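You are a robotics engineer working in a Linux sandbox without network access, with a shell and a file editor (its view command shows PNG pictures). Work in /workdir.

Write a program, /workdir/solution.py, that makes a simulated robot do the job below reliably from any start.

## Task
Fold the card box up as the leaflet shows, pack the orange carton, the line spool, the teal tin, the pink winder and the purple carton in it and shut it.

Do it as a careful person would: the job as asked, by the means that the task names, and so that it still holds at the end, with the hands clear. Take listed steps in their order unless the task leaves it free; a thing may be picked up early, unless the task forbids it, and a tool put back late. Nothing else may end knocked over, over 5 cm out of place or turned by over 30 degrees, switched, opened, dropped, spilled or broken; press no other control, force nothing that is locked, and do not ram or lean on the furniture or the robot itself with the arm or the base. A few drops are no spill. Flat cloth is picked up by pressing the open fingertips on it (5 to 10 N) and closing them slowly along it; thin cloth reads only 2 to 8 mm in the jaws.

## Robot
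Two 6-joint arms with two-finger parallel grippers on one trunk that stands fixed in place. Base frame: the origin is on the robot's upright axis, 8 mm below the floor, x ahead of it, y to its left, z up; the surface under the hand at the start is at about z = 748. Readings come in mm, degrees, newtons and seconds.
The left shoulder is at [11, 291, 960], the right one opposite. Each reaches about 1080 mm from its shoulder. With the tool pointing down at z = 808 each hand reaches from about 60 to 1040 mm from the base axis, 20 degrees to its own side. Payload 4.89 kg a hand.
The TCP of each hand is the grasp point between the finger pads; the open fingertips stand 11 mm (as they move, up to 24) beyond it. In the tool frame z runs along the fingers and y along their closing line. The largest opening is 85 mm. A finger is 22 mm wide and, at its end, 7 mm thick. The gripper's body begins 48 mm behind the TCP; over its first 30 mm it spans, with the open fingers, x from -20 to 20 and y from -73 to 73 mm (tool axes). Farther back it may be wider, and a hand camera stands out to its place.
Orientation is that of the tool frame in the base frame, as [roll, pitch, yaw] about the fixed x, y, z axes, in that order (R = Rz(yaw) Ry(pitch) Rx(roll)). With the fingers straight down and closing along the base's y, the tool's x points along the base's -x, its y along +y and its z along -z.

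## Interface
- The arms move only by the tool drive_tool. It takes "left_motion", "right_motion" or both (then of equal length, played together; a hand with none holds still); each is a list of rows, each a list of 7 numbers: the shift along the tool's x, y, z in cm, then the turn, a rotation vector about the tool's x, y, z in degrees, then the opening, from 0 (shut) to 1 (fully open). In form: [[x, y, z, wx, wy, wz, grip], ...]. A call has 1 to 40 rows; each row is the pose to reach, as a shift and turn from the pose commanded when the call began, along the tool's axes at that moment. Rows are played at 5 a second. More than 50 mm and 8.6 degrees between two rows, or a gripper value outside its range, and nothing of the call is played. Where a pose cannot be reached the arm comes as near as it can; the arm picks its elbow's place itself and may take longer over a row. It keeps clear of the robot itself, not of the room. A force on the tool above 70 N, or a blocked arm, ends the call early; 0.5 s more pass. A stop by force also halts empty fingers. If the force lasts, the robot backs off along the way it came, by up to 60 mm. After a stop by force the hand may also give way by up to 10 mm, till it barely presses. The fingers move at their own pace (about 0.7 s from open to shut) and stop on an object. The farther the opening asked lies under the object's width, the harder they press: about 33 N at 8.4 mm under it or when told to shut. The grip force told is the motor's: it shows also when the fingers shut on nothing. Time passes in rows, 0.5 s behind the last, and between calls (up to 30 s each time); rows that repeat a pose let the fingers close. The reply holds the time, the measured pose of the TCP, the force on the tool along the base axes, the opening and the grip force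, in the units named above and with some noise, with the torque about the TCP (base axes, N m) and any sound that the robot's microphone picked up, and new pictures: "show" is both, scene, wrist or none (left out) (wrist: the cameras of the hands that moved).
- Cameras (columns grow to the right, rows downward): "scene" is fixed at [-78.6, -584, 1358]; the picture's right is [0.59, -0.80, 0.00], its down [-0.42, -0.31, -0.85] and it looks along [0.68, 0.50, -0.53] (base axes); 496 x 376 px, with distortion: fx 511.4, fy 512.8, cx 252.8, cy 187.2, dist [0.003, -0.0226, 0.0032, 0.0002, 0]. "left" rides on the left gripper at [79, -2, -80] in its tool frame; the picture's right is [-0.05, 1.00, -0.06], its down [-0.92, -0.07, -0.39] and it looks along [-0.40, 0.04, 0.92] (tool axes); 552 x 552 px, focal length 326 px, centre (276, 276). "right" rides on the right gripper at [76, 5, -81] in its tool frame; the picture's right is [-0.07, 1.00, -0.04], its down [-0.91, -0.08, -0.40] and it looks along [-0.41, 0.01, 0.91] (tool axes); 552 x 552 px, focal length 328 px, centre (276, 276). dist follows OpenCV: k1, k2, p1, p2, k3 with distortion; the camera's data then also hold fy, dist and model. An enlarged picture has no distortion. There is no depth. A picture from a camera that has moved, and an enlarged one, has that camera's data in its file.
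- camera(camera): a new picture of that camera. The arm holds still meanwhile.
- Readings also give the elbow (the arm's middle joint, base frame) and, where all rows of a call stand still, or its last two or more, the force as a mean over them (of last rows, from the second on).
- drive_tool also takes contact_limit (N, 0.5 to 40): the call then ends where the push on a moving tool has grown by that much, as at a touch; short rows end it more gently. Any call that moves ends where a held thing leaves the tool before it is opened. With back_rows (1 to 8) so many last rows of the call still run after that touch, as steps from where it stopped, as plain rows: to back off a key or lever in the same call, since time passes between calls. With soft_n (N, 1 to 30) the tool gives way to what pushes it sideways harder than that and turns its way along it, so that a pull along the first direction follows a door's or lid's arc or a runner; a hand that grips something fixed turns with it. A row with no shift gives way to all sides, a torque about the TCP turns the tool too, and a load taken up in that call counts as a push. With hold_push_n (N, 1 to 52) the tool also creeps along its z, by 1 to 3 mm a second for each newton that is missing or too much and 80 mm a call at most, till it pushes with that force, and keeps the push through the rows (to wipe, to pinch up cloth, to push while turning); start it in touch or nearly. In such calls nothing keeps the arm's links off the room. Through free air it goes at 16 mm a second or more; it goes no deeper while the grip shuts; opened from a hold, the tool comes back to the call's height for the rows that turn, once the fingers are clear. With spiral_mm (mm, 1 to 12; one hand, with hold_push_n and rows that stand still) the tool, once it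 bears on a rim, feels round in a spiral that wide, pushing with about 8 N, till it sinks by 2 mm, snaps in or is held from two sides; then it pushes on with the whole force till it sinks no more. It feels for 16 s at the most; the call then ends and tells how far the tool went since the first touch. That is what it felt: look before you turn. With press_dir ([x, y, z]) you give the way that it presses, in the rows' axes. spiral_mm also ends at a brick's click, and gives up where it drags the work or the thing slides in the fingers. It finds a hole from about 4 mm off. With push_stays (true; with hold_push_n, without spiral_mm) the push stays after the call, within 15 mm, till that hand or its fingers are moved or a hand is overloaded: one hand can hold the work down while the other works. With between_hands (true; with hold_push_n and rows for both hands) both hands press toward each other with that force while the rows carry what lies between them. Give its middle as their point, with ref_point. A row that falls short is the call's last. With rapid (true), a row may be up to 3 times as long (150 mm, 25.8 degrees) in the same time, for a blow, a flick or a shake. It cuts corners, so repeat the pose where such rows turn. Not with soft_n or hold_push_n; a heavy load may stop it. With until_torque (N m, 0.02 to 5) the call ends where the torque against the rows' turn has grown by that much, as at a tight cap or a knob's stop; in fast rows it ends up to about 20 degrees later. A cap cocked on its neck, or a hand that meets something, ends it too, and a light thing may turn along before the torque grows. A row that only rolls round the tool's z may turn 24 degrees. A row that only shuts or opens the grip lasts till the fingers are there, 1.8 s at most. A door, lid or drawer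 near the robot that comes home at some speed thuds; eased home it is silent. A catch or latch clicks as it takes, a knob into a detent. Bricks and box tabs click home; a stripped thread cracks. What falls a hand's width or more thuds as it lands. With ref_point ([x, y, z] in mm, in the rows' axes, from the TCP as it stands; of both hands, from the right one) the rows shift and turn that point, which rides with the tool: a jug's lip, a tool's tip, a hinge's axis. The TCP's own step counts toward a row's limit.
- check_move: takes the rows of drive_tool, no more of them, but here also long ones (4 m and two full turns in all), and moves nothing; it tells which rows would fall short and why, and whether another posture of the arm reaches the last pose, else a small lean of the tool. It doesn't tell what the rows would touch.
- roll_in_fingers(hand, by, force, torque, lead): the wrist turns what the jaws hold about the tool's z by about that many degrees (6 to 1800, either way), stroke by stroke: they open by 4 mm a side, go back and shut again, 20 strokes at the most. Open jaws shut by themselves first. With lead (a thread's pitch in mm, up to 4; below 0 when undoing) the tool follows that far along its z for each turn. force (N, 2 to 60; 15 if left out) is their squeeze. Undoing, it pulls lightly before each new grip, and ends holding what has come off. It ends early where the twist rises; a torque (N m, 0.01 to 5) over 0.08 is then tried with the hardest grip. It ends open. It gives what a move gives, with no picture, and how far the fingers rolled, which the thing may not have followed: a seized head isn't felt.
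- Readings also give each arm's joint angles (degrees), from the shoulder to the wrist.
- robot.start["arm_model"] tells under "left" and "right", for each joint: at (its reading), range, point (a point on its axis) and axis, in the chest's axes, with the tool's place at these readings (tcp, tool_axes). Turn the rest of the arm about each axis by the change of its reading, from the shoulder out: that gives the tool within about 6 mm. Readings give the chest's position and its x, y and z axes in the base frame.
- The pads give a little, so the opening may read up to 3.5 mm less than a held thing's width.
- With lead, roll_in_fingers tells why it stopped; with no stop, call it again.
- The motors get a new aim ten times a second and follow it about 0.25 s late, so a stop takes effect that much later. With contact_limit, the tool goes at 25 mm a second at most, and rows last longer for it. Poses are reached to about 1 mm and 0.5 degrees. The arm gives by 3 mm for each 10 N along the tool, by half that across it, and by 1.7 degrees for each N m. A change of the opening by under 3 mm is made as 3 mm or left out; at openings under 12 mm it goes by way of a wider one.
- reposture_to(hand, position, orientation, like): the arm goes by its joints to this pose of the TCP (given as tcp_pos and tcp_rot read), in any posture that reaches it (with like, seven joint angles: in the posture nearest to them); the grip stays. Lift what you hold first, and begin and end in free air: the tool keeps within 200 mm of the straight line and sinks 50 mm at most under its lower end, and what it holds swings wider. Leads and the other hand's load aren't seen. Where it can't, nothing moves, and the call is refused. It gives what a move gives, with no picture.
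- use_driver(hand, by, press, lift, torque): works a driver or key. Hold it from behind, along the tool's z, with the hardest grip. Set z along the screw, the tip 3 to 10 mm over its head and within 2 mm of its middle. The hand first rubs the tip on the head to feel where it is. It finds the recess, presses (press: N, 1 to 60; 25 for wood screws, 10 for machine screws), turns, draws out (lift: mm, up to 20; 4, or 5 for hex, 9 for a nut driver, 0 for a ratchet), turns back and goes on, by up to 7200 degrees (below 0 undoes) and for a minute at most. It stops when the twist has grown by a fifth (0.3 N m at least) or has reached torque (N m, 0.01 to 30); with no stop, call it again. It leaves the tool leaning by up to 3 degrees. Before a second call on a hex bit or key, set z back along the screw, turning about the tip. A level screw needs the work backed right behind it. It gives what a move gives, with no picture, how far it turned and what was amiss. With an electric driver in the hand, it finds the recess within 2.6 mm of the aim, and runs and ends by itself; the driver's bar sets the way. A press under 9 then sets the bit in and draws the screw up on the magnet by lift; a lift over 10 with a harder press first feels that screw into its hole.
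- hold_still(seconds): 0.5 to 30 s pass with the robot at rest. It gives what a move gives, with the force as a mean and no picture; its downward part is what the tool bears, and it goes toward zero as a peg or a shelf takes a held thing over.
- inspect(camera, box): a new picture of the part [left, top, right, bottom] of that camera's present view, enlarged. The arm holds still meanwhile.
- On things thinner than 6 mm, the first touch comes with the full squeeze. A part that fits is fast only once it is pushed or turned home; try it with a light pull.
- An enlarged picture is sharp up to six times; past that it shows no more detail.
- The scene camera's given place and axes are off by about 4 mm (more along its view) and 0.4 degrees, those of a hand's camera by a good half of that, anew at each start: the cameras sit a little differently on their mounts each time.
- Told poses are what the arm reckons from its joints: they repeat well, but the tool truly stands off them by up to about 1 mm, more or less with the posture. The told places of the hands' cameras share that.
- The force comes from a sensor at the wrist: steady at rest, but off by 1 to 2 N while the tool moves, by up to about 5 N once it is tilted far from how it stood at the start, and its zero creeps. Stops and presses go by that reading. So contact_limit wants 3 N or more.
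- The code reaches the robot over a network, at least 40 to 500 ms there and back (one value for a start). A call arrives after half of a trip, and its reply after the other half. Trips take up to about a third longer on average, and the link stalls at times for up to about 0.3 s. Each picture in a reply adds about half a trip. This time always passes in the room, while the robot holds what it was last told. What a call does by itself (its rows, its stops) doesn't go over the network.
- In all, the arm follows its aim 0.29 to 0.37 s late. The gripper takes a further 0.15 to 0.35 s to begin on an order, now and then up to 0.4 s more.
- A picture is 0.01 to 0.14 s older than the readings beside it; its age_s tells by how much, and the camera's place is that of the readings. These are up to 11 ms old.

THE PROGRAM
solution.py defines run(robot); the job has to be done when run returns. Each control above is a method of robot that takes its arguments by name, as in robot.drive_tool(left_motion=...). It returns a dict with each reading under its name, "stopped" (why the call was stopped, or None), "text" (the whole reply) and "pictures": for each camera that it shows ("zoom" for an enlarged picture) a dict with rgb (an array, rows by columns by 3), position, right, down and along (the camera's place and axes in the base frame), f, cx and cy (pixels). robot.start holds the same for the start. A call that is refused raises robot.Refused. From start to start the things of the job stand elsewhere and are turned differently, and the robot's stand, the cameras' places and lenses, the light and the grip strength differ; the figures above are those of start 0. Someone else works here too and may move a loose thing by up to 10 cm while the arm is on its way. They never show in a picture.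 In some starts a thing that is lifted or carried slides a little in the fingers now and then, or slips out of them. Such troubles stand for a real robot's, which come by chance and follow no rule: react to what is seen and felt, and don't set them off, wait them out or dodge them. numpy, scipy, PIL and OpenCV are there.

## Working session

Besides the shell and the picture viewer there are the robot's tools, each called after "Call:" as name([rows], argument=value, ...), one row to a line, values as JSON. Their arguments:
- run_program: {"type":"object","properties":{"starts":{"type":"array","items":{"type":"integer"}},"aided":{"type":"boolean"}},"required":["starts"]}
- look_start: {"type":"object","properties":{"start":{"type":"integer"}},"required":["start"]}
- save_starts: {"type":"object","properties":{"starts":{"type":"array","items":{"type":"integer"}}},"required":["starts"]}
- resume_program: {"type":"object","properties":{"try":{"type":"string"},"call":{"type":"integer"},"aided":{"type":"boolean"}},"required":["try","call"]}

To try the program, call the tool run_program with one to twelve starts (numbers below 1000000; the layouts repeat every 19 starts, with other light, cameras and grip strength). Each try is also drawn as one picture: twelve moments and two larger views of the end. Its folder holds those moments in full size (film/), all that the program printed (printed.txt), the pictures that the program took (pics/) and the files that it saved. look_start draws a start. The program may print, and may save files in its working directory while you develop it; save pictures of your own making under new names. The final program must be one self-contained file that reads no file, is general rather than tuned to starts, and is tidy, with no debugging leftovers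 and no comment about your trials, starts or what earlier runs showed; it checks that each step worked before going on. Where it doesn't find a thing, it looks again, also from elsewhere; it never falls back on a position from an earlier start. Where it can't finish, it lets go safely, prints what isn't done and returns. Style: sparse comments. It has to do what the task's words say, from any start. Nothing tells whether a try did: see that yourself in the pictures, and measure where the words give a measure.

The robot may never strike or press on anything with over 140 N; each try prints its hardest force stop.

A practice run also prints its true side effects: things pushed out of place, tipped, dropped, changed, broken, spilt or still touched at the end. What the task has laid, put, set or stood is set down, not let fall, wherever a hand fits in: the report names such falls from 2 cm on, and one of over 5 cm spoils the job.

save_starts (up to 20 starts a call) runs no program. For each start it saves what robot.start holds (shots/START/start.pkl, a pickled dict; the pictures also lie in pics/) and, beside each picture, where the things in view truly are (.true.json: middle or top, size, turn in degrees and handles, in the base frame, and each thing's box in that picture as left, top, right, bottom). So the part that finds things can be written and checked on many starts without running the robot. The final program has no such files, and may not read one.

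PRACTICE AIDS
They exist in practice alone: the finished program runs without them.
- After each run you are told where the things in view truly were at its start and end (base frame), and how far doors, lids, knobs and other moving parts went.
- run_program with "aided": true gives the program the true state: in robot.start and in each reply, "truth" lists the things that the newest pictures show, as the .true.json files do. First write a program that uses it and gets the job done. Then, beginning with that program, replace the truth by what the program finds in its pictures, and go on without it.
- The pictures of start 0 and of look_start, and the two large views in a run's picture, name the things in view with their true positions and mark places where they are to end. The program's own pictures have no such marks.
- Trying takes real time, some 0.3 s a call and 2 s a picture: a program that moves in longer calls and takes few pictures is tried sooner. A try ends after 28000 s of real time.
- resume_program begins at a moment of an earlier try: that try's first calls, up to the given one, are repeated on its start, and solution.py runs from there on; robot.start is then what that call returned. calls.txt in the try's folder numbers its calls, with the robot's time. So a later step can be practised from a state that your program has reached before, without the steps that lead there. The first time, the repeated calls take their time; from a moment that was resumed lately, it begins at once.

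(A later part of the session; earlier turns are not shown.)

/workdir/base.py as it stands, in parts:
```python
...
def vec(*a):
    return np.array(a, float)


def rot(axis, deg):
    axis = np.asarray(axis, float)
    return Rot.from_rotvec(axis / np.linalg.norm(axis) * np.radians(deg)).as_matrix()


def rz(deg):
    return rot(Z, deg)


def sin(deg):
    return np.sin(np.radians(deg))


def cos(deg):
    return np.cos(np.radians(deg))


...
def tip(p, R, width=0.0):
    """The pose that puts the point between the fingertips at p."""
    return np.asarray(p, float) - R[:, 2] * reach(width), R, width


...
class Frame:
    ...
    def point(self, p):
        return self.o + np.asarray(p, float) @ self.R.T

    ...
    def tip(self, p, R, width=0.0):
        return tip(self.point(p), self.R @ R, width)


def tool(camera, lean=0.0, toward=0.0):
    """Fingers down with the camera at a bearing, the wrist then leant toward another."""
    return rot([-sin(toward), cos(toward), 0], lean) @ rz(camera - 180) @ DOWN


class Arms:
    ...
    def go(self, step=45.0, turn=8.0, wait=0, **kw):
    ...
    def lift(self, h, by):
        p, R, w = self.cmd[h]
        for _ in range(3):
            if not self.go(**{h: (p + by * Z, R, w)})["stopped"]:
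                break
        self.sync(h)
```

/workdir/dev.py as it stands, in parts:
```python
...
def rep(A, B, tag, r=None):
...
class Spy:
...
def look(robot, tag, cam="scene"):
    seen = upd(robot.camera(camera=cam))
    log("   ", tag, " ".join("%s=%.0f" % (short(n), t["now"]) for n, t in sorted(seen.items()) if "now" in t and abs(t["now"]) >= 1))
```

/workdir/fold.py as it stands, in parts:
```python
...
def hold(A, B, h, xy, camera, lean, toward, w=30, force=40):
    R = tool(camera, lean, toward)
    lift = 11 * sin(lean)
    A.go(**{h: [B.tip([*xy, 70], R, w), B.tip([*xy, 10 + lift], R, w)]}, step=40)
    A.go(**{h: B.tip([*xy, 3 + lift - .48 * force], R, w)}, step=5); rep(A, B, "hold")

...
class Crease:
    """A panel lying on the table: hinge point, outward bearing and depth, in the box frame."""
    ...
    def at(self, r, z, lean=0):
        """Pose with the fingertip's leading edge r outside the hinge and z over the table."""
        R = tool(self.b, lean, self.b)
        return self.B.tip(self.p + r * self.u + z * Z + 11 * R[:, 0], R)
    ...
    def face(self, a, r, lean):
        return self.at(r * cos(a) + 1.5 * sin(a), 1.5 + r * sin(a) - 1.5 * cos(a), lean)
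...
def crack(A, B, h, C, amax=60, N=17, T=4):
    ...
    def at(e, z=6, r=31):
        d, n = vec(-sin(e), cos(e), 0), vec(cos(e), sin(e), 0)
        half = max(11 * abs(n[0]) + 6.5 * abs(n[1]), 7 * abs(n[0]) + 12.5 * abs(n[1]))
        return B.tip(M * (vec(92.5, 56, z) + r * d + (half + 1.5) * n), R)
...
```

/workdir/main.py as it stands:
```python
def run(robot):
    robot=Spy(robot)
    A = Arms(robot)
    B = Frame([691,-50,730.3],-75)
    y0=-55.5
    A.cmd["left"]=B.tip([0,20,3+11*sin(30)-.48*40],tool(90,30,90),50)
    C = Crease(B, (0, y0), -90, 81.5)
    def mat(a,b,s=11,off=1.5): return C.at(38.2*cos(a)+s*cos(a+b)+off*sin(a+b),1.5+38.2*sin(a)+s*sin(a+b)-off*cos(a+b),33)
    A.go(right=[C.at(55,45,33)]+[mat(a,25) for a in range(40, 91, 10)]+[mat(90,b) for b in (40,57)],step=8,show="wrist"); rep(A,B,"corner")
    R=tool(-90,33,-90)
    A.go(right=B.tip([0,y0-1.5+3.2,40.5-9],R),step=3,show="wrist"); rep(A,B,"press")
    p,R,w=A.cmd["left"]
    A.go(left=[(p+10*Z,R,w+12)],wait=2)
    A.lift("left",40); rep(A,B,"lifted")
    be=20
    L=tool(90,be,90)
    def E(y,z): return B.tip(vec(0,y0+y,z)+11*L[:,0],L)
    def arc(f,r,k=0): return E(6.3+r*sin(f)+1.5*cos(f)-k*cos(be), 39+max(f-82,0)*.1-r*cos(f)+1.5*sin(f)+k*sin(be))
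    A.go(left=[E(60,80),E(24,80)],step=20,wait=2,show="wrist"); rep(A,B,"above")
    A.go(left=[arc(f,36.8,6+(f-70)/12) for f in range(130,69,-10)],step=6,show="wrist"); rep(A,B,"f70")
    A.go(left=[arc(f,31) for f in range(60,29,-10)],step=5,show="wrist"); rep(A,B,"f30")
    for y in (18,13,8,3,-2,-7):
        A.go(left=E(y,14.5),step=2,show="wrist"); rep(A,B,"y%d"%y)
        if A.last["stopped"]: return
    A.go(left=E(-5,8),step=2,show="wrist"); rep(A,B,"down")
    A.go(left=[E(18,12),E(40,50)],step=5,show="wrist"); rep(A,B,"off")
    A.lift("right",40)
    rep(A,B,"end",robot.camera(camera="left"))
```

```bash
cd /workdir && ./lg | sed -E 's/ [LR](BE|S)=[0-9]*//g' && ./zm left 12 4 0.5
```

```text
/workdir/runs/023_start5
1 corner L tip[0.4,24.2,7.5] F[-2.6,-0.3,33.4] w56 R tip[0.2,-56.9,43.3] F[1.3,-3.2,4.4] w0 box[-1,4,2] -75 tilt0 FW=90 IW=6 LFE=90 RFE=90 WT=35
2 press L tip[0.4,24.2,7.5] F[-2.4,0.4,32.7] w56 R tip[-0.0,-54.2,40.9] F[1.4,-6.1,18.6] w0 box[-1,4,2] -75 tilt0 FW=90 IW=7 LFE=92 RFE=90 WT=50
   !4 stopped in row 1 (left hand): the held thing left the tool; the commanded pose is now the measured one
5 lifted L tip[0.2,20.9,40.6] F[-0.7,-1.6,-1.1] w62 R tip[0.1,-53.8,42.8] F[0.6,-1.5,3.2] w0
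6 above L tip[-0.7,-20.9,77.0] F[-0.3,-1.1,-0.7] w0 R tip[0.1,-53.7,42.5] F[0.8,-1.0,3.2] w0 box[-1,9,2] -75 tilt0 FW=89 IW=6 LFE=89 RFE=89 WT=35
7 f70 L tip[-0.4,-8.3,27.2] F[0.7,-0.8,2.8] w0 R tip[0.1,-53.7,40.6] F[1.1,0.4,-0.9] w0 box[-1,9,2] -75 tilt0 FW=86 IW=15 LFE=89 WT=96
8 f30 L tip[0.3,-20.1,11.9] F[-1.6,1.4,4.2] w0 R tip[0.0,-54.0,40.8] F[0.9,-0.4,-0.2] w0 box[0,5,2] -75 tilt0 FW=87 IW=45 LFE=89 WT=98
9 y18 L tip[-0.1,-24.5,11.5] F[0.1,4.4,0.3] w0 R tip[0.1,-55.1,41.6] F[1.1,-4.1,1.4] w0 box[0,3,2] -75 tilt0 FW=88 IW=50 LFE=89 WT=97
10 y13 L tip[0.0,-29.1,11.5] F[-0.6,4.5,0.4] w0 R tip[0.1,-55.1,42.2] F[1.4,-3.9,2.9] w0 box[-1,1,2] -75 tilt0 FW=88 IW=57 LFE=89 WT=97
11 y8 L tip[-0.4,-32.1,11.5] F[-0.7,8.9,-0.1] w0 R tip[-0.2,-56.2,42.1] F[1.4,-8.0,3.4] w0 box[0,0,2] -75 tilt0 FW=88 IW=60 LFE=89 WT=96
12 y3 L tip[-0.5,-35.3,12.0] F[-0.0,14.5,-0.4] w0 R tip[-0.2,-57.7,43.1] F[0.7,-12.1,6.0] w0 box[-1,-3,2] -75 tilt0 FW=88 IW=60 LFE=89 WT=96
13 y-2 L tip[-1.1,-38.1,13.1] F[-0.3,19.3,-0.2] w0 R tip[-0.6,-58.8,43.6] F[0.3,-15.7,8.3] w0 box[-1,-5,2] -75 tilt0 FW=89 IW=62 LFE=89 WT=94
14 y-7 L tip[-0.8,-41.8,13.1] F[-0.2,21.5,-0.1] w0 R tip[-0.4,-59.7,44.5] F[1.0,-17.9,10.3] w0 box[-1,-8,2] -75 tilt0 FW=90 IW=77 LFE=90 WT=83
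15 down L tip[-0.7,-42.0,12.7] F[-4.0,13.5,13.7] w0 R tip[-0.4,-59.3,44.7] F[1.1,-16.1,9.4] w0 box[-1,-8,2] -75 tilt0 FW=90 IW=79 LFE=90 WT=81
16 off L tip[-0.2,-5.0,46.8] F[-0.7,-1.6,-0.4] w0 R tip[-0.2,-54.4,45.3] F[0.4,-3.3,8.7] w0 box[-1,-3,2] -75 tilt0 FW=90 IW=43 LFE=90 WT=63
18 end L tip[-0.1,-4.9,46.6] F[-0.7,-1.8,-1.0] w0 R tip[-0.1,-54.1,81.4] F[1.0,0.3,-0.6] w0 box[-1,4,2] -75 tilt0 FW=52 IW=43 LFE=86 RFE=86 WT=56
81 222.8 s camera
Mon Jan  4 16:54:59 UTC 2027
```

```bash
cd /workdir && python3 - <<'E'
s=open('main.py').read()
s=s.replace('''    A.go(left=[(p+10*Z,R,w+12)],wait=2)
    A.lift("left",40); rep(A,B,"lifted")''','''    keep=A.cmd["right"]
    A.go(left=[(p+45*Z,R,w+25)],step=8); rep(A,B,"lifted")
    A.go(right=keep)''')
s=s.replace("y0-1.5+3.2,40.5-9","y0-1.5+3.2,40.5-11").replace("(18,13,8,3,-2,-7)","(13,8,3,-2,-6,-10,-14)").replace("E(-5,8)","E(-10,7)")
open('main.py','w').write(s)
E
./mk fold.py main.py
```

```text
(no output)
```

Call:
resume_program(try="018_start5", call=63, aided=true)

```text
start 5: the program ran to its end; ended at 224 s after 18 calls; force stops 0; side effects: none; picture: runs/024_start5/film.png
truly, at the start (base frame, mm): card box middle [687.0, -49.0, 732.0], turned -75.0 degrees; orange carton middle [507.0, -216.0, 741.0], turned -52.0 degrees; card box inside top [689.0, -49.0, 733.0], turned -75.0 degrees; line spool middle [610.0, -377.0, 740.0], turned 57.0 degrees; teal tin middle [593.0, -284.0, 740.0], turned 132.0 degrees; pink winder middle [693.0, 177.0, 739.0], turned -156.0 degrees; purple carton middle [900.0, 110.0, 740.0], turned -117.0 degrees; card box left front ear middle [582.0, 37.0, 732.0], turned to 0.0 degrees (shut 90.0, open 0.0); card box left side middle [658.0,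 58.0, 732.0], turned to 0.0 degrees (shut 90.0, open 0.0); card box left back ear middle [733.0, 78.0, 732.0], turned to 0.0 degrees (shut 90.0, open 0.0); card box wall top middle [590.0, -75.0, 732.0], turned to -0.0 degrees (shut 90.0, open 0.0); card box front wall middle [612.0, -70.0, 732.0], turned to -0.0 degrees (shut 90.0, open 0.0); card box inner wall middle [569.0, -81.0, 732.0], turned to 0.0 degrees (shut 90.0, open 0.0); card box right front ear middle [640.0, -176.0, 732.0], turned to 0.0 degrees (shut 90.0, open 0.0); card box back wall middle [763.0, -28.0, 732.0], turned to -0.0 degrees (shut 90.0, open 0.0); card box left lid wing middle [809.0, 89.0, 732.0], turned to 0.0 degrees (shut 90.0, open 0.0)
truly, at the end (base frame, mm): card box middle [695.0, -48.0, 732.0], turned -74.0 degrees; orange carton middle [507.0, -216.0, 741.0], turned -52.0 degrees; card box inside top [697.0, -47.0, 733.0], turned -74.0 degrees; teal tin middle [593.0, -284.0, 740.0], turned 132.0 degrees; pink winder middle [693.0, 177.0, 739.0], turned -156.0 degrees; purple carton middle [900.0, 110.0, 740.0], turned -117.0 degrees; card box wall top middle [641.0, -63.0, 770.0], turned to 80.4 degrees (shut 90.0, open 0.0); card box front wall middle [638.0, -64.0, 751.0], turned to 89.3 degrees (shut 90.0, open 0.0); card box inner wall middle [645.0, -62.0, 752.0], turned to 98.4 degrees (shut 90.0, open 0.0); card box right front ear middle [659.0, -128.0, 750.0], turned to 89.5 degrees (shut 90.0, open 0.0); card box left front ear middle [623.0, 2.0, 750.0], turned to 89.5 degrees (shut 90.0, open 0.0); card box right side middle [720.0, -136.0, 751.0], turned to 90.5 degrees (shut 90.0, open 0.0); card box right back ear middle [770.0, -99.0, 750.0], turned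 to 83.4 degrees (shut 90.0, open 0.0); card box left back ear middle [732.0, 35.0, 750.0], turned to 85.3 degrees (shut 90.0, open 0.0); card box back wall middle [770.0, -27.0, 732.0], turned to 0.0 degrees (shut 90.0, open 0.0); card box left side middle [670.0, 40.0, 751.0], turned to 90.5 degrees (shut 90.0, open 0.0)
truly, parts that move: card box left front ear turns from 90 (shut) to 0 (open) degrees: 0 at the start, 0 to 102 on the way, 89.5 at the end; card box left side turns from 90 (shut) to 0 (open) degrees: 0 at the start, 0 to 90.5 on the way, 90.5 at the end; card box left back ear turns from 90 (shut) to 0 (open) degrees: 0 at the start, 0 to 85.4 on the way, 85.3 at the end; card box wall top turns from 90 (shut) to 0 (open) degrees: -0 at the start, -0 to 96.7 on the way, 80.4 at the end; card box front wall turns from 90 (shut) to 0 (open) degrees: -0 at the start, -0 to 91.3 on the way, 89.3 at the end; card box inner wall turns from 90 (shut) to 0 (open) degrees: 0 at the start, 0 to 105.2 on the way, 98.4 at the end; card box right front ear turns from 90 (shut) to 0 (open) degrees: 0 at the start, 0 to 101.6 on the way, 89.5 at the end; card box back wall turns from 90 (shut) to 0 (open) degrees: -0 at the start, -0 to -0 on the way, 0 at the end
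```

```bash
cd /workdir && ./lg | sed -E 's/ [LR](BE|S)=[0-9]*//g' && ./zm left 4 4 0.7
```

```text
/workdir/runs/024_start5
1 corner L tip[0.4,24.2,7.5] F[-2.6,-0.3,33.4] w56 R tip[0.2,-56.9,43.3] F[1.3,-3.2,4.4] w0 box[-1,4,2] -75 tilt0 FW=90 IW=6 LFE=90 RFE=90 WT=35
2 press L tip[0.4,24.2,7.5] F[-2.3,0.6,32.4] w56 R tip[0.0,-54.0,40.8] F[1.5,-6.6,22.7] w0 box[-1,4,2] -75 tilt0 FW=90 IW=7 LFE=91 RFE=90 WT=52
3 lifted L tip[-0.5,22.7,40.5] F[-0.7,-1.9,-1.0] w76 R tip[0.0,-53.6,40.6] F[1.2,-6.5,23.3] w0
5 above L tip[-1.0,-21.4,76.9] F[-0.6,-1.3,0.1] w0 R tip[0.2,-53.3,40.8] F[1.4,-5.7,23.6] w0 box[-1,5,2] -75 tilt0 FW=91 IW=6 LFE=102 RFE=101 WT=53
6 f70 L tip[-0.2,-9.6,29.7] F[-1.3,-2.5,6.3] w0 R tip[0.2,-52.9,40.2] F[1.1,-3.8,22.3] w0 box[-1,5,2] -75 tilt0 FW=91 IW=33 LFE=101 WT=73
7 f30 L tip[-0.1,-20.4,10.9] F[0.4,4.3,1.3] w0 R tip[0.3,-53.2,39.9] F[1.2,-3.9,22.3] w0 box[-1,5,2] -75 tilt0 FW=90 IW=48 LFE=92 WT=96
8 y13 L tip[-0.9,-27.0,12.5] F[-0.6,11.2,0.5] w0 R tip[0.1,-54.1,39.7] F[1.5,-7.0,23.3] w0 box[-1,5,2] -75 tilt0 FW=89 IW=58 LFE=89 WT=96
9 y8 L tip[-1.0,-28.5,12.6] F[-0.6,19.6,-0.5] w0 R tip[0.3,-55.1,39.7] F[1.8,-10.8,23.8] w0 box[-1,4,2] -75 tilt0 FW=88 IW=60 LFE=89 WT=96
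10 y3 L tip[-1.4,-30.9,13.2] F[0.1,25.3,-0.2] w0 R tip[-0.2,-56.8,39.7] F[1.4,-16.2,23.7] w0 box[-1,2,2] -75 tilt0 FW=88 IW=64 LFE=89 WT=94
11 y-2 L tip[-1.4,-37.7,13.4] F[-0.4,19.4,0.3] w0 R tip[-0.3,-56.3,39.9] F[1.1,-14.2,24.0] w0 box[-1,2,2] -75 tilt0 FW=89 IW=105 LFE=89 WT=69
12 y-6 L tip[-1.4,-40.4,12.6] F[-0.5,23.9,-0.9] w0 R tip[0.0,-56.2,39.9] F[0.8,-15.0,25.1] w0 box[0,2,2] -75 tilt0 FW=90 IW=104 LFE=89 RFE=89 WT=76
13 y-10 L tip[-1.8,-42.7,12.9] F[0.6,29.8,-0.2] w0 R tip[-0.6,-58.7,39.8] F[0.7,-21.8,25.3] w0 box[-1,-1,2] -74 tilt0 FW=90 IW=103 LFE=90 RFE=90 WT=77
14 y-14 L tip[-1.8,-44.8,13.3] F[-1.0,33.7,-0.5] w0 R tip[-0.6,-60.7,39.8] F[0.6,-27.6,26.3] w0 box[-2,-3,2] -74 tilt0 FW=90 IW=102 LFE=89 RFE=89 WT=78
   !15 heard: click, click
15 down L tip[-1.5,-44.9,11.5] F[-3.0,20.7,10.4] w0 R tip[-0.6,-60.7,39.8] F[1.3,-26.5,25.3] w0 box[-2,-3,2] -74 tilt0 FW=90 IW=100 LFE=90 RFE=90 WT=79
16 off L tip[-0.5,-5.5,46.8] F[-0.6,-1.7,-1.0] w0 R tip[-0.3,-54.9,40.0] F[0.7,-9.5,23.5] w0 box[-1,3,2] -74 tilt0 FW=90 IW=98 LFE=91 RFE=91 WT=80
18 end L tip[-0.3,-5.3,46.3] F[-0.5,-2.2,-0.2] w0 R tip[0.1,-53.0,68.4] F[1.6,0.1,-0.8] w0 box[-1,4,2] -74 tilt0 FW=89 IW=98 LFE=89 RFE=89 WT=80
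81 223.2 s camera
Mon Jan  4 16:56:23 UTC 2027
```

```bash
cd /workdir && cp main.py old_roll.py && cat >> fold.py <<'E'

def release(A, h, by=45):
    p, R, w = A.cmd[h]
    A.go(**{h: (p + by * Z, R, min(85, w + 25))}, step=8)

def overfold(A, B, h, C, amax, dwell, N=17):
    d = C.depth; r = d - 9
    crack(A, B, h, C, 60, N, 5)
    A.go(**{h: [C.at(d + 8, 20, 15), C.at(d + 4, 7, 15)] + [C.face(a, r, np.interp(a, [120, 165], [15, 0])) for a in np.linspace(15, amax, 18)]}, step=8, show="wrist"); rep(A, B, "over")
    A.last = A.robot.hold_still(seconds=dwell)
    A.go(**{h: [C.face(a, r, 5) for a in np.linspace(amax, amax * .4, 6)[1:]] + [C.at(25, 55)]}, step=15, show="wrist"); rep(A, B, "set")
E
cat > main.py <<'E'
def run(robot):
    robot=Spy(robot)
    A = Arms(robot)
    B = Frame([695,-48,730.3],-74.3)
    A.go(left=B.tip([-60,30,80],tool(180,25,180),60))
    R=tool(-90)
    A.go(right=[B.tip([0,-56,60],R),B.tip([0,-56,46],R)])
    A.go(right=B.tip([0,-56,31],R),step=4,wait=5,show="wrist"); rep(A,B,"seat")
    A.go(right=B.tip([0,-56,70],R),step=15,show="wrist"); rep(A,B,"seated")
    A.go(right=[B.tip([140,0,70],tool(0)),B.tip([140,150,60],tool(0))])
    hold(A,B,"left",(-15,5),180,25,180,w=60,force=35)
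    def wing(a,N=7,T=2.5,out=0,rho=95):
        R=tool(0)
        return B.tip([128+out-.4*N,59+rho*cos(a)-.4*T*sin(a),rho*sin(a)+.33*T*cos(a)*min(1,a/10)],R)
    A.go(right=B.tip([136,154,6],tool(0)),step=30)
    A.go(right=[wing(0,0,0,7),wing(0,0,0,3),wing(0)],step=3); rep(A,B,"push")
    for lo,hi in ((0,20),(20,55),(55,93)):
        A.go(right=[wing(a) for a in np.linspace(lo,hi,8)[1:]],step=8,show="wrist"); rep(A,B,"a%d"%hi)
    A.go(right=[wing(a,T=0) for a in np.linspace(93,45,6)[1:]],step=20)
    A.go(right=[wing(45,out=15),B.tip([130,110,150],tool(0,20,0),30)],step=20,show="wrist"); rep(A,B,"free")
    R=tool(0,20,0)
    def on(a,up=0): return B.tip([35,59+98*cos(a)-(7+up+22*sin(a))*sin(a),98*sin(a)+(7+up+22*sin(a))*cos(a)],R,30)
    A.go(right=[B.tip([35,85,130],R,30)]+[on(a) for a in range(55,-1,-11)],step=15,show="wrist"); rep(A,B,"laid")
    A.go(right=on(0,-19),step=5); rep(A,B,"held")
    release(A,"left",70); look(robot,"rocked")
    A.go(left=[B.tip([-150,60,110],tool(180))])
    overfold(A,B,"left",Crease(B,(-87,158),180,30),165,2)
E
./mk fold.py main.py
```

```text
(no output)
```

Call:
resume_program(try="024_start5", call=81, aided=true)

```text
start 5: the program ran to its end; ended at 297 s after 26 calls; force stops 0; side effects: set box lid is still touched; picture: runs/025_start5/film.png
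truly, at the start (base frame, mm): card box middle [687.0, -49.0, 732.0], turned -75.0 degrees; orange carton middle [507.0, -216.0, 741.0], turned -52.0 degrees; card box inside top [689.0, -49.0, 733.0], turned -75.0 degrees; line spool middle [610.0, -377.0, 740.0], turned 57.0 degrees; teal tin middle [593.0, -284.0, 740.0], turned 132.0 degrees; pink winder middle [693.0, 177.0, 739.0], turned -156.0 degrees; purple carton middle [900.0, 110.0, 740.0], turned -117.0 degrees; card box left front ear middle [582.0, 37.0, 732.0], turned to 0.0 degrees (shut 90.0, open 0.0); card box left side middle [658.0, 58.0, 732.0], turned to 0.0 degrees (shut 90.0, open 0.0); card box left back ear middle [733.0, 78.0, 732.0], turned to 0.0 degrees (shut 90.0, open 0.0); card box wall top middle [590.0, -75.0, 732.0], turned to -0.0 degrees (shut 90.0, open 0.0); card box front wall middle [612.0, -70.0, 732.0], turned to -0.0 degrees (shut 90.0, open 0.0); card box inner wall middle [569.0, -81.0, 732.0], turned to 0.0 degrees (shut 90.0, open 0.0); card box right front ear middle [640.0, -176.0, 732.0], turned to 0.0 degrees (shut 90.0, open 0.0); card box back wall middle [763.0, -28.0, 732.0], turned to -0.0 degrees (shut 90.0, open 0.0); card box left lid wing middle [809.0, 89.0, 732.0], turned to 0.0 degrees (shut 90.0, open 0.0)
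truly, at the end (base frame, mm): card box middle [697.0, -50.0, 732.0], turned -74.0 degrees; card box inside top [699.0, -49.0, 733.0], turned -74.0 degrees; pink winder middle [693.0, 177.0, 739.0], turned -156.0 degrees; purple carton middle [900.0, 110.0, 740.0], turned -117.0 degrees; card box lid middle [843.0, -8.0, 732.0], turned to 0.1 degrees (shut 90.0, open 0.0); card box right lid wing middle [873.0, -104.0, 732.0], turned to 0.2 degrees (shut 90.0, open 0.0); card box left lid wing middle [821.0, 76.0, 745.0], turned to 89.3 degrees (shut 90.0, open 0.0); card box lid flap middle [909.0, 11.0, 732.0], turned to 0.1 degrees (shut 90.0, open 0.0); card box back wall middle [773.0, -28.0, 732.0], turned to -0.1 degrees (shut 90.0, open 0.0); card box right back ear middle [772.0, -101.0, 750.0], turned to 83.4 degrees (shut 90.0, open 0.0); card box left back ear middle [733.0, 33.0, 750.0], turned to 85.3 degrees (shut 90.0, open 0.0); card box left side middle [672.0, 38.0, 751.0], turned to 90.5 degrees (shut 90.0, open 0.0); card box inner wall middle [647.0, -64.0, 751.0], turned to 91.9 degrees (shut 90.0, open 0.0); card box wall top middle [643.0, -65.0, 770.0], turned to 87.0 degrees (shut 90.0, open 0.0); card box front wall middle [640.0, -66.0, 751.0], turned to 89.2 degrees (shut 90.0, open 0.0); card box leaflet middle [1063.0, -155.0, 863.0], turned -114.0 degrees
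truly, parts that move: card box left front ear turns from 90 (shut) to 0 (open) degrees: 0 at the start, 0 to 102 on the way, 89.5 at the end; card box left side turns from 90 (shut) to 0 (open) degrees: 0 at the start, 0 to 90.5 on the way, 90.5 at the end; card box left back ear turns from 90 (shut) to 0 (open) degrees: 0 at the start, 0 to 85.4 on the way, 85.3 at the end; card box wall top turns from 90 (shut) to 0 (open) degrees: -0 at the start, -0 to 96.7 on the way, 87 at the end; card box front wall turns from 90 (shut) to 0 (open) degrees: -0 at the start, -0 to 91.3 on the way, 89.2 at the end; card box inner wall turns from 90 (shut) to 0 (open) degrees: 0 at the start, 0 to 105.2 on the way, 91.9 at the end; card box right front ear turns from 90 (shut) to 0 (open) degrees: 0 at the start, 0 to 101.6 on the way, 89.5 at the end; card box back wall turns from 90 (shut) to 0 (open) degrees: -0 at the start, -0.1 to -0 on the way, -0.1 at the end
```

```bash
cd /workdir && ./lg | sed -E 's/ [LR](FE|S)=[0-9]*//g'
```

```text
/workdir/runs/025_start5
3 seat L tip[-60.7,30.0,80.9] F[0.9,-1.3,0.9] w60 R tip[-0.5,-55.5,40.1] F[-0.2,-2.0,18.6] w0 box[0,0,2] -74 tilt0 FW=90 IW=92 LBE=85 WT=86
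4 seated L tip[-60.6,30.3,80.6] F[0.3,-1.3,0.9] w60 R tip[0.1,-56.8,70.8] F[0.1,0.5,0.1] w0 box[0,0,2] -74 tilt0 FW=89 IW=91 LBE=85 WT=87
7 hold L tip[-14.7,5.6,6.4] F[0.4,-5.4,28.3] w65 R tip[139.4,149.0,61.6] F[0.5,-0.1,0.8] w0
9 push L tip[-15.1,6.0,6.4] F[-0.2,-4.7,27.6] w65 R tip[127.0,153.4,1.4] F[6.2,0.3,0.2] w0
10 a20 L tip[-15.1,6.0,6.4] F[-0.8,-4.6,27.8] w65 R tip[124.5,147.7,34.2] F[0.7,0.1,0.0] w0 box[0,0,2] -74 tilt0 FW=89 IW=91 LBE=85 RBE=83 WT=87
11 a55 L tip[-15.1,6.0,6.4] F[-0.4,-4.0,27.5] w65 R tip[124.9,112.4,79.5] F[0.5,0.3,-0.3] w0 box[0,0,2] -74 tilt0 FW=89 IW=91 LBE=85 RBE=83 WT=87
12 a93 L tip[-15.1,6.0,6.4] F[-0.4,-4.5,27.7] w65 R tip[125.1,52.7,95.5] F[0.6,0.3,-0.1] w0 box[0,0,2] -74 tilt0 FW=89 IW=91 LBE=85 RBE=83 WT=87
14 free L tip[-15.1,6.0,6.4] F[-1.8,-4.4,27.6] w65 R tip[129.5,109.1,151.3] F[-0.1,0.4,0.6] w30 box[-1,1,2] -74 tilt0 FW=89 IW=91 LBE=85 RBE=83 WT=87
15 laid L tip[-15.0,6.0,6.4] F[-0.2,-4.7,27.8] w66 R tip[34.6,156.2,7.7] F[0.3,1.2,0.8] w30 box[-1,1,2] -74 tilt0 FW=89 IW=91 LBE=85 WT=87
16 held L tip[-15.0,5.7,6.4] F[0.3,-3.4,26.1] w65 R tip[34.6,158.0,5.7] F[-0.1,-5.9,31.8] w33
    rocked FW=89 IW=92 LBE=85 WT=87
21 push L tip[-126.9,159.5,-0.2] F[-15.9,0.2,3.0] w0 R tip[36.1,158.5,5.6] F[2.0,-5.3,32.5] w33
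22 lifted L tip[-109.9,159.8,26.6] F[-10.2,-0.7,10.3] w0 R tip[37.6,158.7,5.7] F[5.1,-3.8,31.1] w33
24 over L tip[-76.0,158.6,10.6] F[-2.2,-1.6,3.3] w0 R tip[37.6,158.7,5.7] F[5.0,-4.7,32.2] w33 box[2,1,2] -74 tilt0 FW=89 IW=91 LBE=85 LLW=156 RBE=83 WT=87
26 set L tip[-121.7,158.1,54.9] F[-1.0,-0.6,-0.5] w0 R tip[37.5,158.8,5.7] F[5.1,-4.1,31.4] w33 box[2,1,2] -74 tilt0 FW=89 IW=91 LBE=85 LLW=89 RBE=83 WT=87
107 296.4 s drive_tool
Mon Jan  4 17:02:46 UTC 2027
```

```bash
cd /workdir && cat >> fold.py <<'E'

def swung(s, a, lean, w, y=15, z=13):
    Q = rot(X, -a)
    return vec(0, 59, 1.5) + Q @ vec(91.5 * s, y - 59, z - 1.5), rot(X, -lean) @ tool(90), w
E
cat > main.py <<'E'
def run(robot):
    robot=Spy(robot)
    A = Arms(robot)
    B = Frame([695,-48,730.3],-74.3)
    W=Frame([0,0,730.3],0)
    A.go(left=W.tip([560,280,170],tool(150),0))
    R=tool(180)
    A.go(right=[B.tip([0,-56,70],R,30),B.tip([0,-56,12],R,30)],step=25)
    g=[0,-56,12]
    A.go(right=B.tip(g,R,0),wait=4); rep(A,B,"pinch")
    B2=Frame([770,-40,730.3],90)
    c0,c1=B.point([0,85,0]),B2.point([0,85,0])
    path=[]
    for t in np.linspace(0,1,22):
        yaw=B.yaw+(B2.yaw-B.yaw)*t
        path.append(Frame(c0+(c1-c0)*t-rz(yaw)@vec(0,85,0)+35*Z,yaw).tip(g,R,0))
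    A.go(right=path,step=20)
    B=B2
    A.go(right=B.tip(g,R,0),step=8)
    A.go(right=B.tip(g,R,30),wait=3)
    A.go(right=B.tip([0,-56,80],R,30),show="wrist"); rep(A,B,"turned")
    A.go(right=[B.tip([-91.5,-20,90],tool(90),30)],left=B.tip([120,150,90],tool(0),30))
    hold(A,B,"left",(35,152),0,20,0,force=42)
    A.go(right=[B.tip([-91.5,-10,60],swung(-1,0,-30,30)[1],30),B.tip(*swung(-1,0,-30,30))],step=15)
    A.go(right=B.tip(*swung(-1,0,-30,0)),wait=4); rep(A,B,"pinch")
    for lo,hi in ((0,30),(30,60),(60,91),(91,50)):
        A.go(right=[B.tip(*swung(-1,a,min(a-30,45),0)) for a in np.linspace(lo,hi,7)[1:]],show="wrist"); rep(A,B,"a%d"%hi)
    A.go(right=B.tip(*swung(-1,50,20,30)),wait=3)
    p,R,w=A.cmd["right"]
    A.go(right=(p+45*vec(*(B.R@vec(0,sin(50),cos(50)))),R,w),step=20,show="wrist"); rep(A,B,"free")
    A.go(right=[B.tip([-120,180,100],tool(90)),B.tip([-45,250,80],tool(90))])
    overfold(A,B,"right",Crease(B,(-35,205.3),90,28.7),100,1)
    A.go(right=[B.tip([-130,220,70],tool(150))])
    overfold(A,B,"right",Crease(B,(-87,158),180,30),168,3)
    A.go(right=[B.tip([-130,158,80],tool(180,20,180))])
    hold(A,B,"right",(-35,152),180,20,180,force=42)
    release(A,"left",70)
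    A.go(left=[B.tip([130,158,70],tool(0,10,0))])
    overfold(A,B,"left",Crease(B,(87,158),0,30),168,3)
    look(robot,"end")
E
./mk fold.py main.py
```

```text
(no output)
```

Call:
resume_program(try="025_start5", call=85, aided=true)

```text
start 5: the program ran to its end; ended at 364 s after 47 calls; force stops 0; side effects: set box lid is still touched; picture: runs/026_start5/film.png
truly, at the start (base frame, mm): card box middle [687.0, -49.0, 732.0], turned -75.0 degrees; orange carton middle [507.0, -216.0, 741.0], turned -52.0 degrees; card box inside top [689.0, -49.0, 733.0], turned -75.0 degrees; line spool middle [610.0, -377.0, 740.0], turned 57.0 degrees; teal tin middle [593.0, -284.0, 740.0], turned 132.0 degrees; pink winder middle [693.0, 177.0, 739.0], turned -156.0 degrees; purple carton middle [900.0, 110.0, 740.0], turned -117.0 degrees; card box left front ear middle [582.0, 37.0, 732.0], turned to 0.0 degrees (shut 90.0, open 0.0); card box left side middle [658.0, 58.0, 732.0], turned to 0.0 degrees (shut 90.0, open 0.0); card box left back ear middle [733.0, 78.0, 732.0], turned to 0.0 degrees (shut 90.0, open 0.0); card box wall top middle [590.0, -75.0, 732.0], turned to -0.0 degrees (shut 90.0, open 0.0); card box front wall middle [612.0, -70.0, 732.0], turned to -0.0 degrees (shut 90.0, open 0.0); card box inner wall middle [569.0, -81.0, 732.0], turned to 0.0 degrees (shut 90.0, open 0.0); card box right front ear middle [640.0, -176.0, 732.0], turned to 0.0 degrees (shut 90.0, open 0.0); card box back wall middle [763.0, -28.0, 732.0], turned to -0.0 degrees (shut 90.0, open 0.0); card box left lid wing middle [809.0, 89.0, 732.0], turned to 0.0 degrees (shut 90.0, open 0.0)
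truly, at the end (base frame, mm): card box middle [766.0, -35.0, 765.0], turned 92.0 degrees; orange carton middle [507.0, -216.0, 741.0], turned -52.0 degrees; card box inside top [763.0, -35.0, 765.0], turned 92.0 degrees; pink winder middle [693.0, 177.0, 739.0], turned -156.0 degrees; purple carton middle [900.0, 110.0, 740.0], turned -117.0 degrees; card box left lid wing middle [624.0, -125.0, 745.0], turned to 94.9 degrees (shut 90.0, open 0.0); card box lid middle [624.0, -39.0, 732.0], turned to 0.0 degrees (shut 90.0, open 0.0); card box right lid wing middle [620.0, 47.0, 745.0], turned to 94.4 degrees (shut 90.0, open 0.0); card box lid flap middle [560.0, -41.0, 742.0], turned to 43.4 degrees (shut 90.0, open 0.0); card box left back ear middle [709.0, -106.0, 748.0], turned to 85.0 degrees (shut 90.0, open 0.0); card box back wall middle [697.0, -37.0, 732.0], turned to 34.0 degrees (shut 90.0, open 0.0); card box right back ear middle [705.0, 33.0, 748.0], turned to 84.5 degrees (shut 90.0, open 0.0); card box right side middle [752.0, 56.0, 781.0], turned to 90.1 degrees (shut 90.0, open 0.0); card box left side middle [757.0, -127.0, 781.0], turned to 90.1 degrees (shut 90.0, open 0.0); card box wall top middle [791.0, -34.0, 828.0], turned to 86.8 degrees (shut 90.0, open 0.0); card box front wall middle [804.0, -34.0, 814.0], turned to 89.2 degrees (shut 90.0, open 0.0)
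truly, parts that move: card box left front ear turns from 90 (shut) to 0 (open) degrees: 0 at the start, 0 to 90.1 on the way, 89.5 at the end; card box left side turns from 90 (shut) to 0 (open) degrees: 0 at the start, 0 to 90.5 on the way, 90.1 at the end; card box left back ear turns from 90 (shut) to 0 (open) degrees: 0 at the start, 0 to 88.8 on the way, 85 at the end; card box wall top turns from 90 (shut) to 0 (open) degrees: -0 at the start, -0 to 87.3 on the way, 86.8 at the end; card box front wall turns from 90 (shut) to 0 (open) degrees: -0 at the start, -0 to 90.7 on the way, 89.2 at the end; card box inner wall turns from 90 (shut) to 0 (open) degrees: 0 at the start, 0 to 98.4 on the way, 92.1 at the end; card box right front ear turns from 90 (shut) to 0 (open) degrees: 0 at the start, 0 to 90.1 on the way, 89.5 at the end; card box back wall turns from 90 (shut) to 0 (open) degrees: -0 at the start, -0.1 to 80.3 on the way, 34 at the end
```

```bash
cd /workdir && ./lg | sed -E 's/ ([LR](FE)|FW|IW|WT)=[0-9]*//g'
```

```text
/workdir/runs/026_start5
3 pinch L tip[-351.7,-41.8,169.1] F[-0.2,-0.8,-0.1] w0 R tip[-0.1,-55.9,11.3] F[0.5,0.4,0.3] w10
7 turned L tip[319.3,210.3,169.0] F[0.3,0.8,0.0] w0 R tip[0.4,-56.1,80.1] F[-0.6,-0.3,-0.3] w30 box[1,-1,2] 90 tilt0 LBE=85 LS=90 RBE=83 RS=90
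10 hold L tip[34.5,150.5,5.3] F[2.7,7.6,41.2] w34 R tip[-91.1,-19.7,91.4] F[-0.5,-0.4,0.3] w30
12 pinch L tip[34.5,150.6,5.2] F[3.6,7.6,41.8] w34 R tip[-90.5,14.5,12.8] F[-0.6,0.1,0.4] w3
13 a30 L tip[34.6,150.6,5.3] F[4.1,7.7,41.8] w34 R tip[-90.5,24.3,36.3] F[-1.0,-7.0,1.4] w3 box[1,6,33] 90 tilt27 BW=18 LBE=85 LS=90 LID=7 RBE=83
14 a60 L tip[34.6,150.7,5.3] F[3.6,7.5,41.8] w34 R tip[-90.5,44.1,49.0] F[-0.4,-8.8,2.0] w3 box[1,26,56] 90 tilt57 BW=49 LBE=86 LS=90 LID=7 RBE=86
15 a91 L tip[34.5,150.7,5.3] F[3.5,7.4,41.7] w34 R tip[-90.7,69.0,48.8] F[-1.1,-8.0,2.3] w3 box[1,55,65] 90 tilt87 BW=80 LBE=88 LS=90 LID=6 RBE=88 RS=90
16 a50 L tip[34.4,150.7,5.2] F[3.8,8.1,42.3] w34 R tip[-90.6,40.4,43.1] F[-1.0,1.5,0.9] w3 box[1,20,47] 90 tilt50 BW=49 LBE=86 LS=90 RBE=86
18 free L tip[34.5,150.7,5.3] F[3.5,7.1,41.3] w34 R tip[-90.8,73.7,71.7] F[-1.1,-0.3,-0.7] w30 box[1,9,35] 90 tilt34 BW=34 LBE=85 LS=90 RBE=84
21 push L tip[34.4,150.3,5.2] F[2.9,5.7,41.1] w34 R tip[-34.5,243.8,0.1] F[-1.8,17.4,6.4] w0
22 lifted L tip[34.1,149.0,5.2] F[1.8,4.0,39.5] w34 R tip[-35.8,228.6,23.5] F[-5.0,16.8,11.7] w0
24 over L tip[34.1,148.9,5.2] F[1.8,4.5,40.0] w34 R tip[-34.4,213.8,18.8] F[-1.1,5.5,1.1] w0 box[5,5,35] 92 tilt34 BW=34 LBE=85 LF=81 RBE=84 RS=90
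26 set L tip[34.1,148.9,5.2] F[1.8,4.3,39.9] w34 R tip[-34.4,239.1,54.9] F[-0.9,-0.5,-0.6] w0 box[5,5,35] 92 tilt34 BW=34 LBE=85 LF=43 RBE=84 RS=90
29 push L tip[34.1,148.9,5.2] F[2.5,4.5,40.0] w34 R tip[-127.5,157.3,-0.2] F[-17.4,0.3,2.1] w0
30 lifted L tip[34.1,149.0,5.2] F[2.6,4.2,39.4] w34 R tip[-110.1,157.8,27.5] F[-12.8,5.6,15.3] w0
32 over L tip[34.2,148.9,5.2] F[-0.0,4.5,40.1] w34 R tip[-76.0,156.9,8.8] F[-3.3,-0.2,2.7] w0 box[5,5,35] 92 tilt34 BW=34 LBE=85 LLW=163 LS=90 LF=43 RBE=84 RS=90
34 set L tip[34.1,148.9,5.1] F[2.6,4.3,40.4] w34 R tip[-122.0,157.7,54.8] F[-0.7,0.1,-0.7] w0 box[5,5,35] 92 tilt34 BW=34 LBE=85 LLW=94 LS=90 LF=43 RBE=84 RS=90
37 hold L tip[34.1,149.1,5.1] F[2.1,3.5,39.0] w34 R tip[-34.2,150.2,5.7] F[-2.4,5.3,42.4] w34
41 push L tip[128.1,158.0,-0.3] F[18.9,3.8,4.1] w0 R tip[-34.2,149.4,5.6] F[-0.8,5.1,44.1] w34
42 lifted L tip[108.6,158.2,20.7] F[5.3,1.4,1.3] w0 R tip[-34.3,149.4,5.6] F[-0.8,5.7,44.1] w34
44 over L tip[77.2,157.7,8.9] F[2.5,0.6,2.4] w0 R tip[-34.4,149.2,5.7] F[-2.4,5.7,44.4] w34 box[5,5,35] 92 tilt34 BW=34 LBE=85 LLW=94 LS=90 LF=43 RBE=84 RLW=162 RS=90
46 set L tip[122.0,157.7,54.3] F[0.4,1.1,-0.1] w0 R tip[-34.4,149.1,5.7] F[-2.8,5.7,43.8] w34 box[5,5,35] 92 tilt34 BW=34 LBE=85 LLW=94 LS=90 LF=43 RBE=84 RLW=94 RS=90
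    end BW=34 LBE=85 LLW=95 LS=90 LF=43 RBE=84 RLW=94 RS=90
132 363.8 s camera
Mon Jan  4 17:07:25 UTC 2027
```

```bash
cd /workdir && cp main.py old_lid.py && cat > close.py <<'E'

def close(A, B, a="right", b="left"):
    def lidpt(bw, lid, l, off=1.5):
        t = bw + lid
        return vec(0, 59 + 38 * cos(bw) + l * cos(t) + off * sin(t), 1.5 + 38 * sin(bw) + l * sin(t) - off * cos(t))
    Rb = tool(-90, 33, -90)
    Ra = tool(90, 30, 90)
    def push(bw, lid, l, s=0): return B.tip(lidpt(bw, lid, l) + 11 * Ra[:, 0] + s * Ra[:, 2], Ra)
    A.go(**{b: [B.tip([0, -66, 90], Rb), B.tip([0, -61, 48], Rb)], a: [B.tip([0, 230, 130], Ra), B.tip([0, 225, 50], Ra)]})
    A.go(**{b: B.tip([0, -58.5, 32], Rb)}, step=4); rep(A, B, "held")
    A.go(**{a: [push(w, 0, 108, 14) for w in range(25, 56, 10)] + [push(w, 0, 94) for w in range(60, 91, 10)]}, step=15, show="wrist"); rep(A, B, "up")
    for lo, hi in ((0, 30), (30, 55)):
        A.go(**{a: [push(90, v, 94 - v / 2) for v in np.linspace(lo, hi, 5)[1:]]}, step=10, show="wrist"); rep(A, B, "lid%d" % hi)
    A.go(**{a: [push(90, v, 70) for v in (40, 20, 0, -20)]}, step=20, show="wrist"); rep(A, B, "back")
    def far(v, lean, l=55, w=60):
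        R = tool(180, lean, 90)
        return B.tip(lidpt(90, v, l) + (w / 2 + 3) * vec(0, cos(lean), -sin(lean)), R, w)
    A.go(**{a: [far(-40, 35)]})
    A.go(**{a: [far(v, 35) for v in range(-30, 56, 10)]}, step=10, show="wrist"); rep(A, B, "again")
    Rv = tool(-90, 5, -90)
    def rail(y, z=44.5): return B.tip(vec(0, y, z) + 11 * Rv[:, 0], Rv)
    A.go(**{b: [B.tip([0, -66, 50], Rb), rail(-85)]}, step=15, show="wrist"); rep(A, B, "rail")
    def both(v, w=60):
        # near fingertip on the back wall at z=24, far one on the lid
        q = vec(0, 61, 24)
        n = vec(0, cos(v), sin(v))
        leans = np.arange(0, 70, .25)
        lean = leans[np.argmin([abs((q + (w + 2) * vec(0, -cos(t), sin(t)) - lidpt(90, v, 0)) @ n) for t in leans])]
        return B.tip(q + w / 2 * vec(0, -cos(lean), sin(lean)), tool(180, lean, 90), w)
    A.go(**{a: [both(v) for v in (55, 62, 68, 74)]}, step=6, show="wrist"); rep(A, B, "ajar")
    for y in (-70, -62, -54, -46):
        A.go(**{b: rail(y)}, step=4, show="wrist"); rep(A, B, "flap%d" % y)
    for v in (80, 86, 92, 96):
        A.go(**{a: both(v)}, step=2, turn=2, show="wrist"); rep(A, B, "down%d" % v)
        if v == 80: A.go(**{b: rail(-49)})
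        if v == 86: A.go(**{b: rail(-60)})
    A.go(**{b: [rail(-60, 60), B.tip([0, -36, 60], tool(-90, 15, -90))]}, step=20)
    A.go(**{b: B.tip([0, -36, 37], tool(-90, 15, -90))}, step=3, show="wrist"); rep(A, B, "pressed")
    A.go(**{b: B.tip([0, -60, 100], tool(-90, 15, -90))}, step=20)
    release(A, a, 80)
    A.robot.hold_still(seconds=10); look(A.robot, "end", b); look(A.robot, "end")
E
cat > main.py <<'E'
def run(robot):
    robot=Spy(robot)
    A = Arms(robot)
    B0=Frame([770,-40,730.3],90)
    B = Frame([775,-34,730.3],91.4)
    W=Frame([0,0,730.3],0)
    A.cmd["right"]=B0.tip([-35,152,3+11*sin(20)-.48*42],tool(180,20,180),30)
    p,R,w=swung(1,34,20,30)
    A.go(left=[B.tip([130,130,100],tool(60),30),B.tip(p+50*vec(0,sin(34),cos(34)),R,w),B.tip(p,R,w)],step=20)
    A.go(left=B.tip(p,R,0),wait=4); rep(A,B,"pinch")
    release(A,"right",70)
    A.go(right=W.tip([620,-300,170],tool(-90),0))
    A.go(left=[B.tip(*swung(1,a,a-14,0)) for a in np.linspace(34,0,6)],show="wrist"); rep(A,B,"flat")
    g=swung(1,0,-14,0)
    B2=Frame([660,20,730.3],180)
    A.go(left=[Frame(B.o+(B2.o-B.o)*t+35*Z,B.yaw+(B2.yaw-B.yaw)*t).tip(*g) for t in np.linspace(0,1,13)],step=20)
    B=B2
    A.go(left=B.tip(*g),step=8)
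    A.go(left=B.tip(g[0],g[1],30),wait=3)
    A.go(left=B.tip(g[0]+70*Z,g[1],30),show="wrist"); rep(A,B,"turned")
    close(A,B)
E
./mk fold.py close.py main.py
```

```text
(no output)
```

Call:
resume_program(try="026_start5", call=132, aided=true)

```text
start 5: the program ran to its end; ended at 457 s after 36 calls; force stops 0; side effects: none; picture: runs/027_start5/film.png
truly, at the start (base frame, mm): card box middle [687.0, -49.0, 732.0], turned -75.0 degrees; orange carton middle [507.0, -216.0, 741.0], turned -52.0 degrees; card box inside top [689.0, -49.0, 733.0], turned -75.0 degrees; line spool middle [610.0, -377.0, 740.0], turned 57.0 degrees; teal tin middle [593.0, -284.0, 740.0], turned 132.0 degrees; pink winder middle [693.0, 177.0, 739.0], turned -156.0 degrees; purple carton middle [900.0, 110.0, 740.0], turned -117.0 degrees; card box left front ear middle [582.0, 37.0, 732.0], turned to 0.0 degrees (shut 90.0, open 0.0); card box left side middle [658.0, 58.0, 732.0], turned to 0.0 degrees (shut 90.0, open 0.0); card box left back ear middle [733.0, 78.0, 732.0], turned to 0.0 degrees (shut 90.0, open 0.0); card box wall top middle [590.0, -75.0, 732.0], turned to -0.0 degrees (shut 90.0, open 0.0); card box front wall middle [612.0, -70.0, 732.0], turned to -0.0 degrees (shut 90.0, open 0.0); card box inner wall middle [569.0, -81.0, 732.0], turned to 0.0 degrees (shut 90.0, open 0.0); card box right front ear middle [640.0, -176.0, 732.0], turned to 0.0 degrees (shut 90.0, open 0.0); card box back wall middle [763.0, -28.0, 732.0], turned to -0.0 degrees (shut 90.0, open 0.0); card box left lid wing middle [809.0, 89.0, 732.0], turned to 0.0 degrees (shut 90.0, open 0.0)
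truly, at the end (base frame, mm): card box middle [660.0, 21.0, 732.0], turned 180.0 degrees; orange carton middle [507.0, -216.0, 741.0], turned -52.0 degrees; card box inside top [660.0, 19.0, 733.0], turned 180.0 degrees; line spool middle [610.0, -377.0, 740.0], turned 57.0 degrees; teal tin middle [593.0, -284.0, 740.0], turned 132.0 degrees; pink winder middle [693.0, 177.0, 739.0], turned -156.0 degrees; purple carton middle [900.0, 110.0, 740.0], turned -117.0 degrees; card box lid flap middle [660.0, -163.0, 826.0], turned to 43.2 degrees (shut 90.0, open 0.0); card box right lid wing middle [574.0, -110.0, 795.0], turned to 94.3 degrees (shut 90.0, open 0.0); card box lid middle [660.0, -115.0, 782.0], turned to -0.0 degrees (shut 90.0, open 0.0); card box wall top middle [660.0, 77.0, 770.0], turned to 86.8 degrees (shut 90.0, open 0.0); card box right side middle [569.0, 21.0, 751.0], turned to 89.7 degrees (shut 90.0, open 0.0); card box right back ear middle [590.0, -37.0, 751.0], turned to 83.8 degrees (shut 90.0, open 0.0); card box inner wall middle [660.0, 73.0, 751.0], turned to 92.1 degrees (shut 90.0, open 0.0); card box front wall middle [660.0, 80.0, 751.0], turned to 89.2 degrees (shut 90.0, open 0.0); card box back wall middle [660.0, -54.0, 742.0], turned to 33.4 degrees (shut 90.0, open 0.0)
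truly, parts that move: card box left front ear turns from 90 (shut) to 0 (open) degrees: 0 at the start, 0 to 90.1 on the way, 89.5 at the end; card box left side turns from 90 (shut) to 0 (open) degrees: 0 at the start, 0 to 90.5 on the way, 90.1 at the end; card box left back ear turns from 90 (shut) to 0 (open) degrees: 0 at the start, 0 to 88.8 on the way, 84.9 at the end; card box wall top turns from 90 (shut) to 0 (open) degrees: -0 at the start, -0 to 87.3 on the way, 86.8 at the end; card box front wall turns from 90 (shut) to 0 (open) degrees: -0 at the start, -0 to 90.7 on the way, 89.2 at the end; card box inner wall turns from 90 (shut) to 0 (open) degrees: 0 at the start, 0 to 98.4 on the way, 92.1 at the end; card box right front ear turns from 90 (shut) to 0 (open) degrees: 0 at the start, 0 to 90.1 on the way, 89.5 at the end; card box back wall turns from 90 (shut) to 0 (open) degrees: -0 at the start, -0.1 to 80.3 on the way, 33.4 at the end
```

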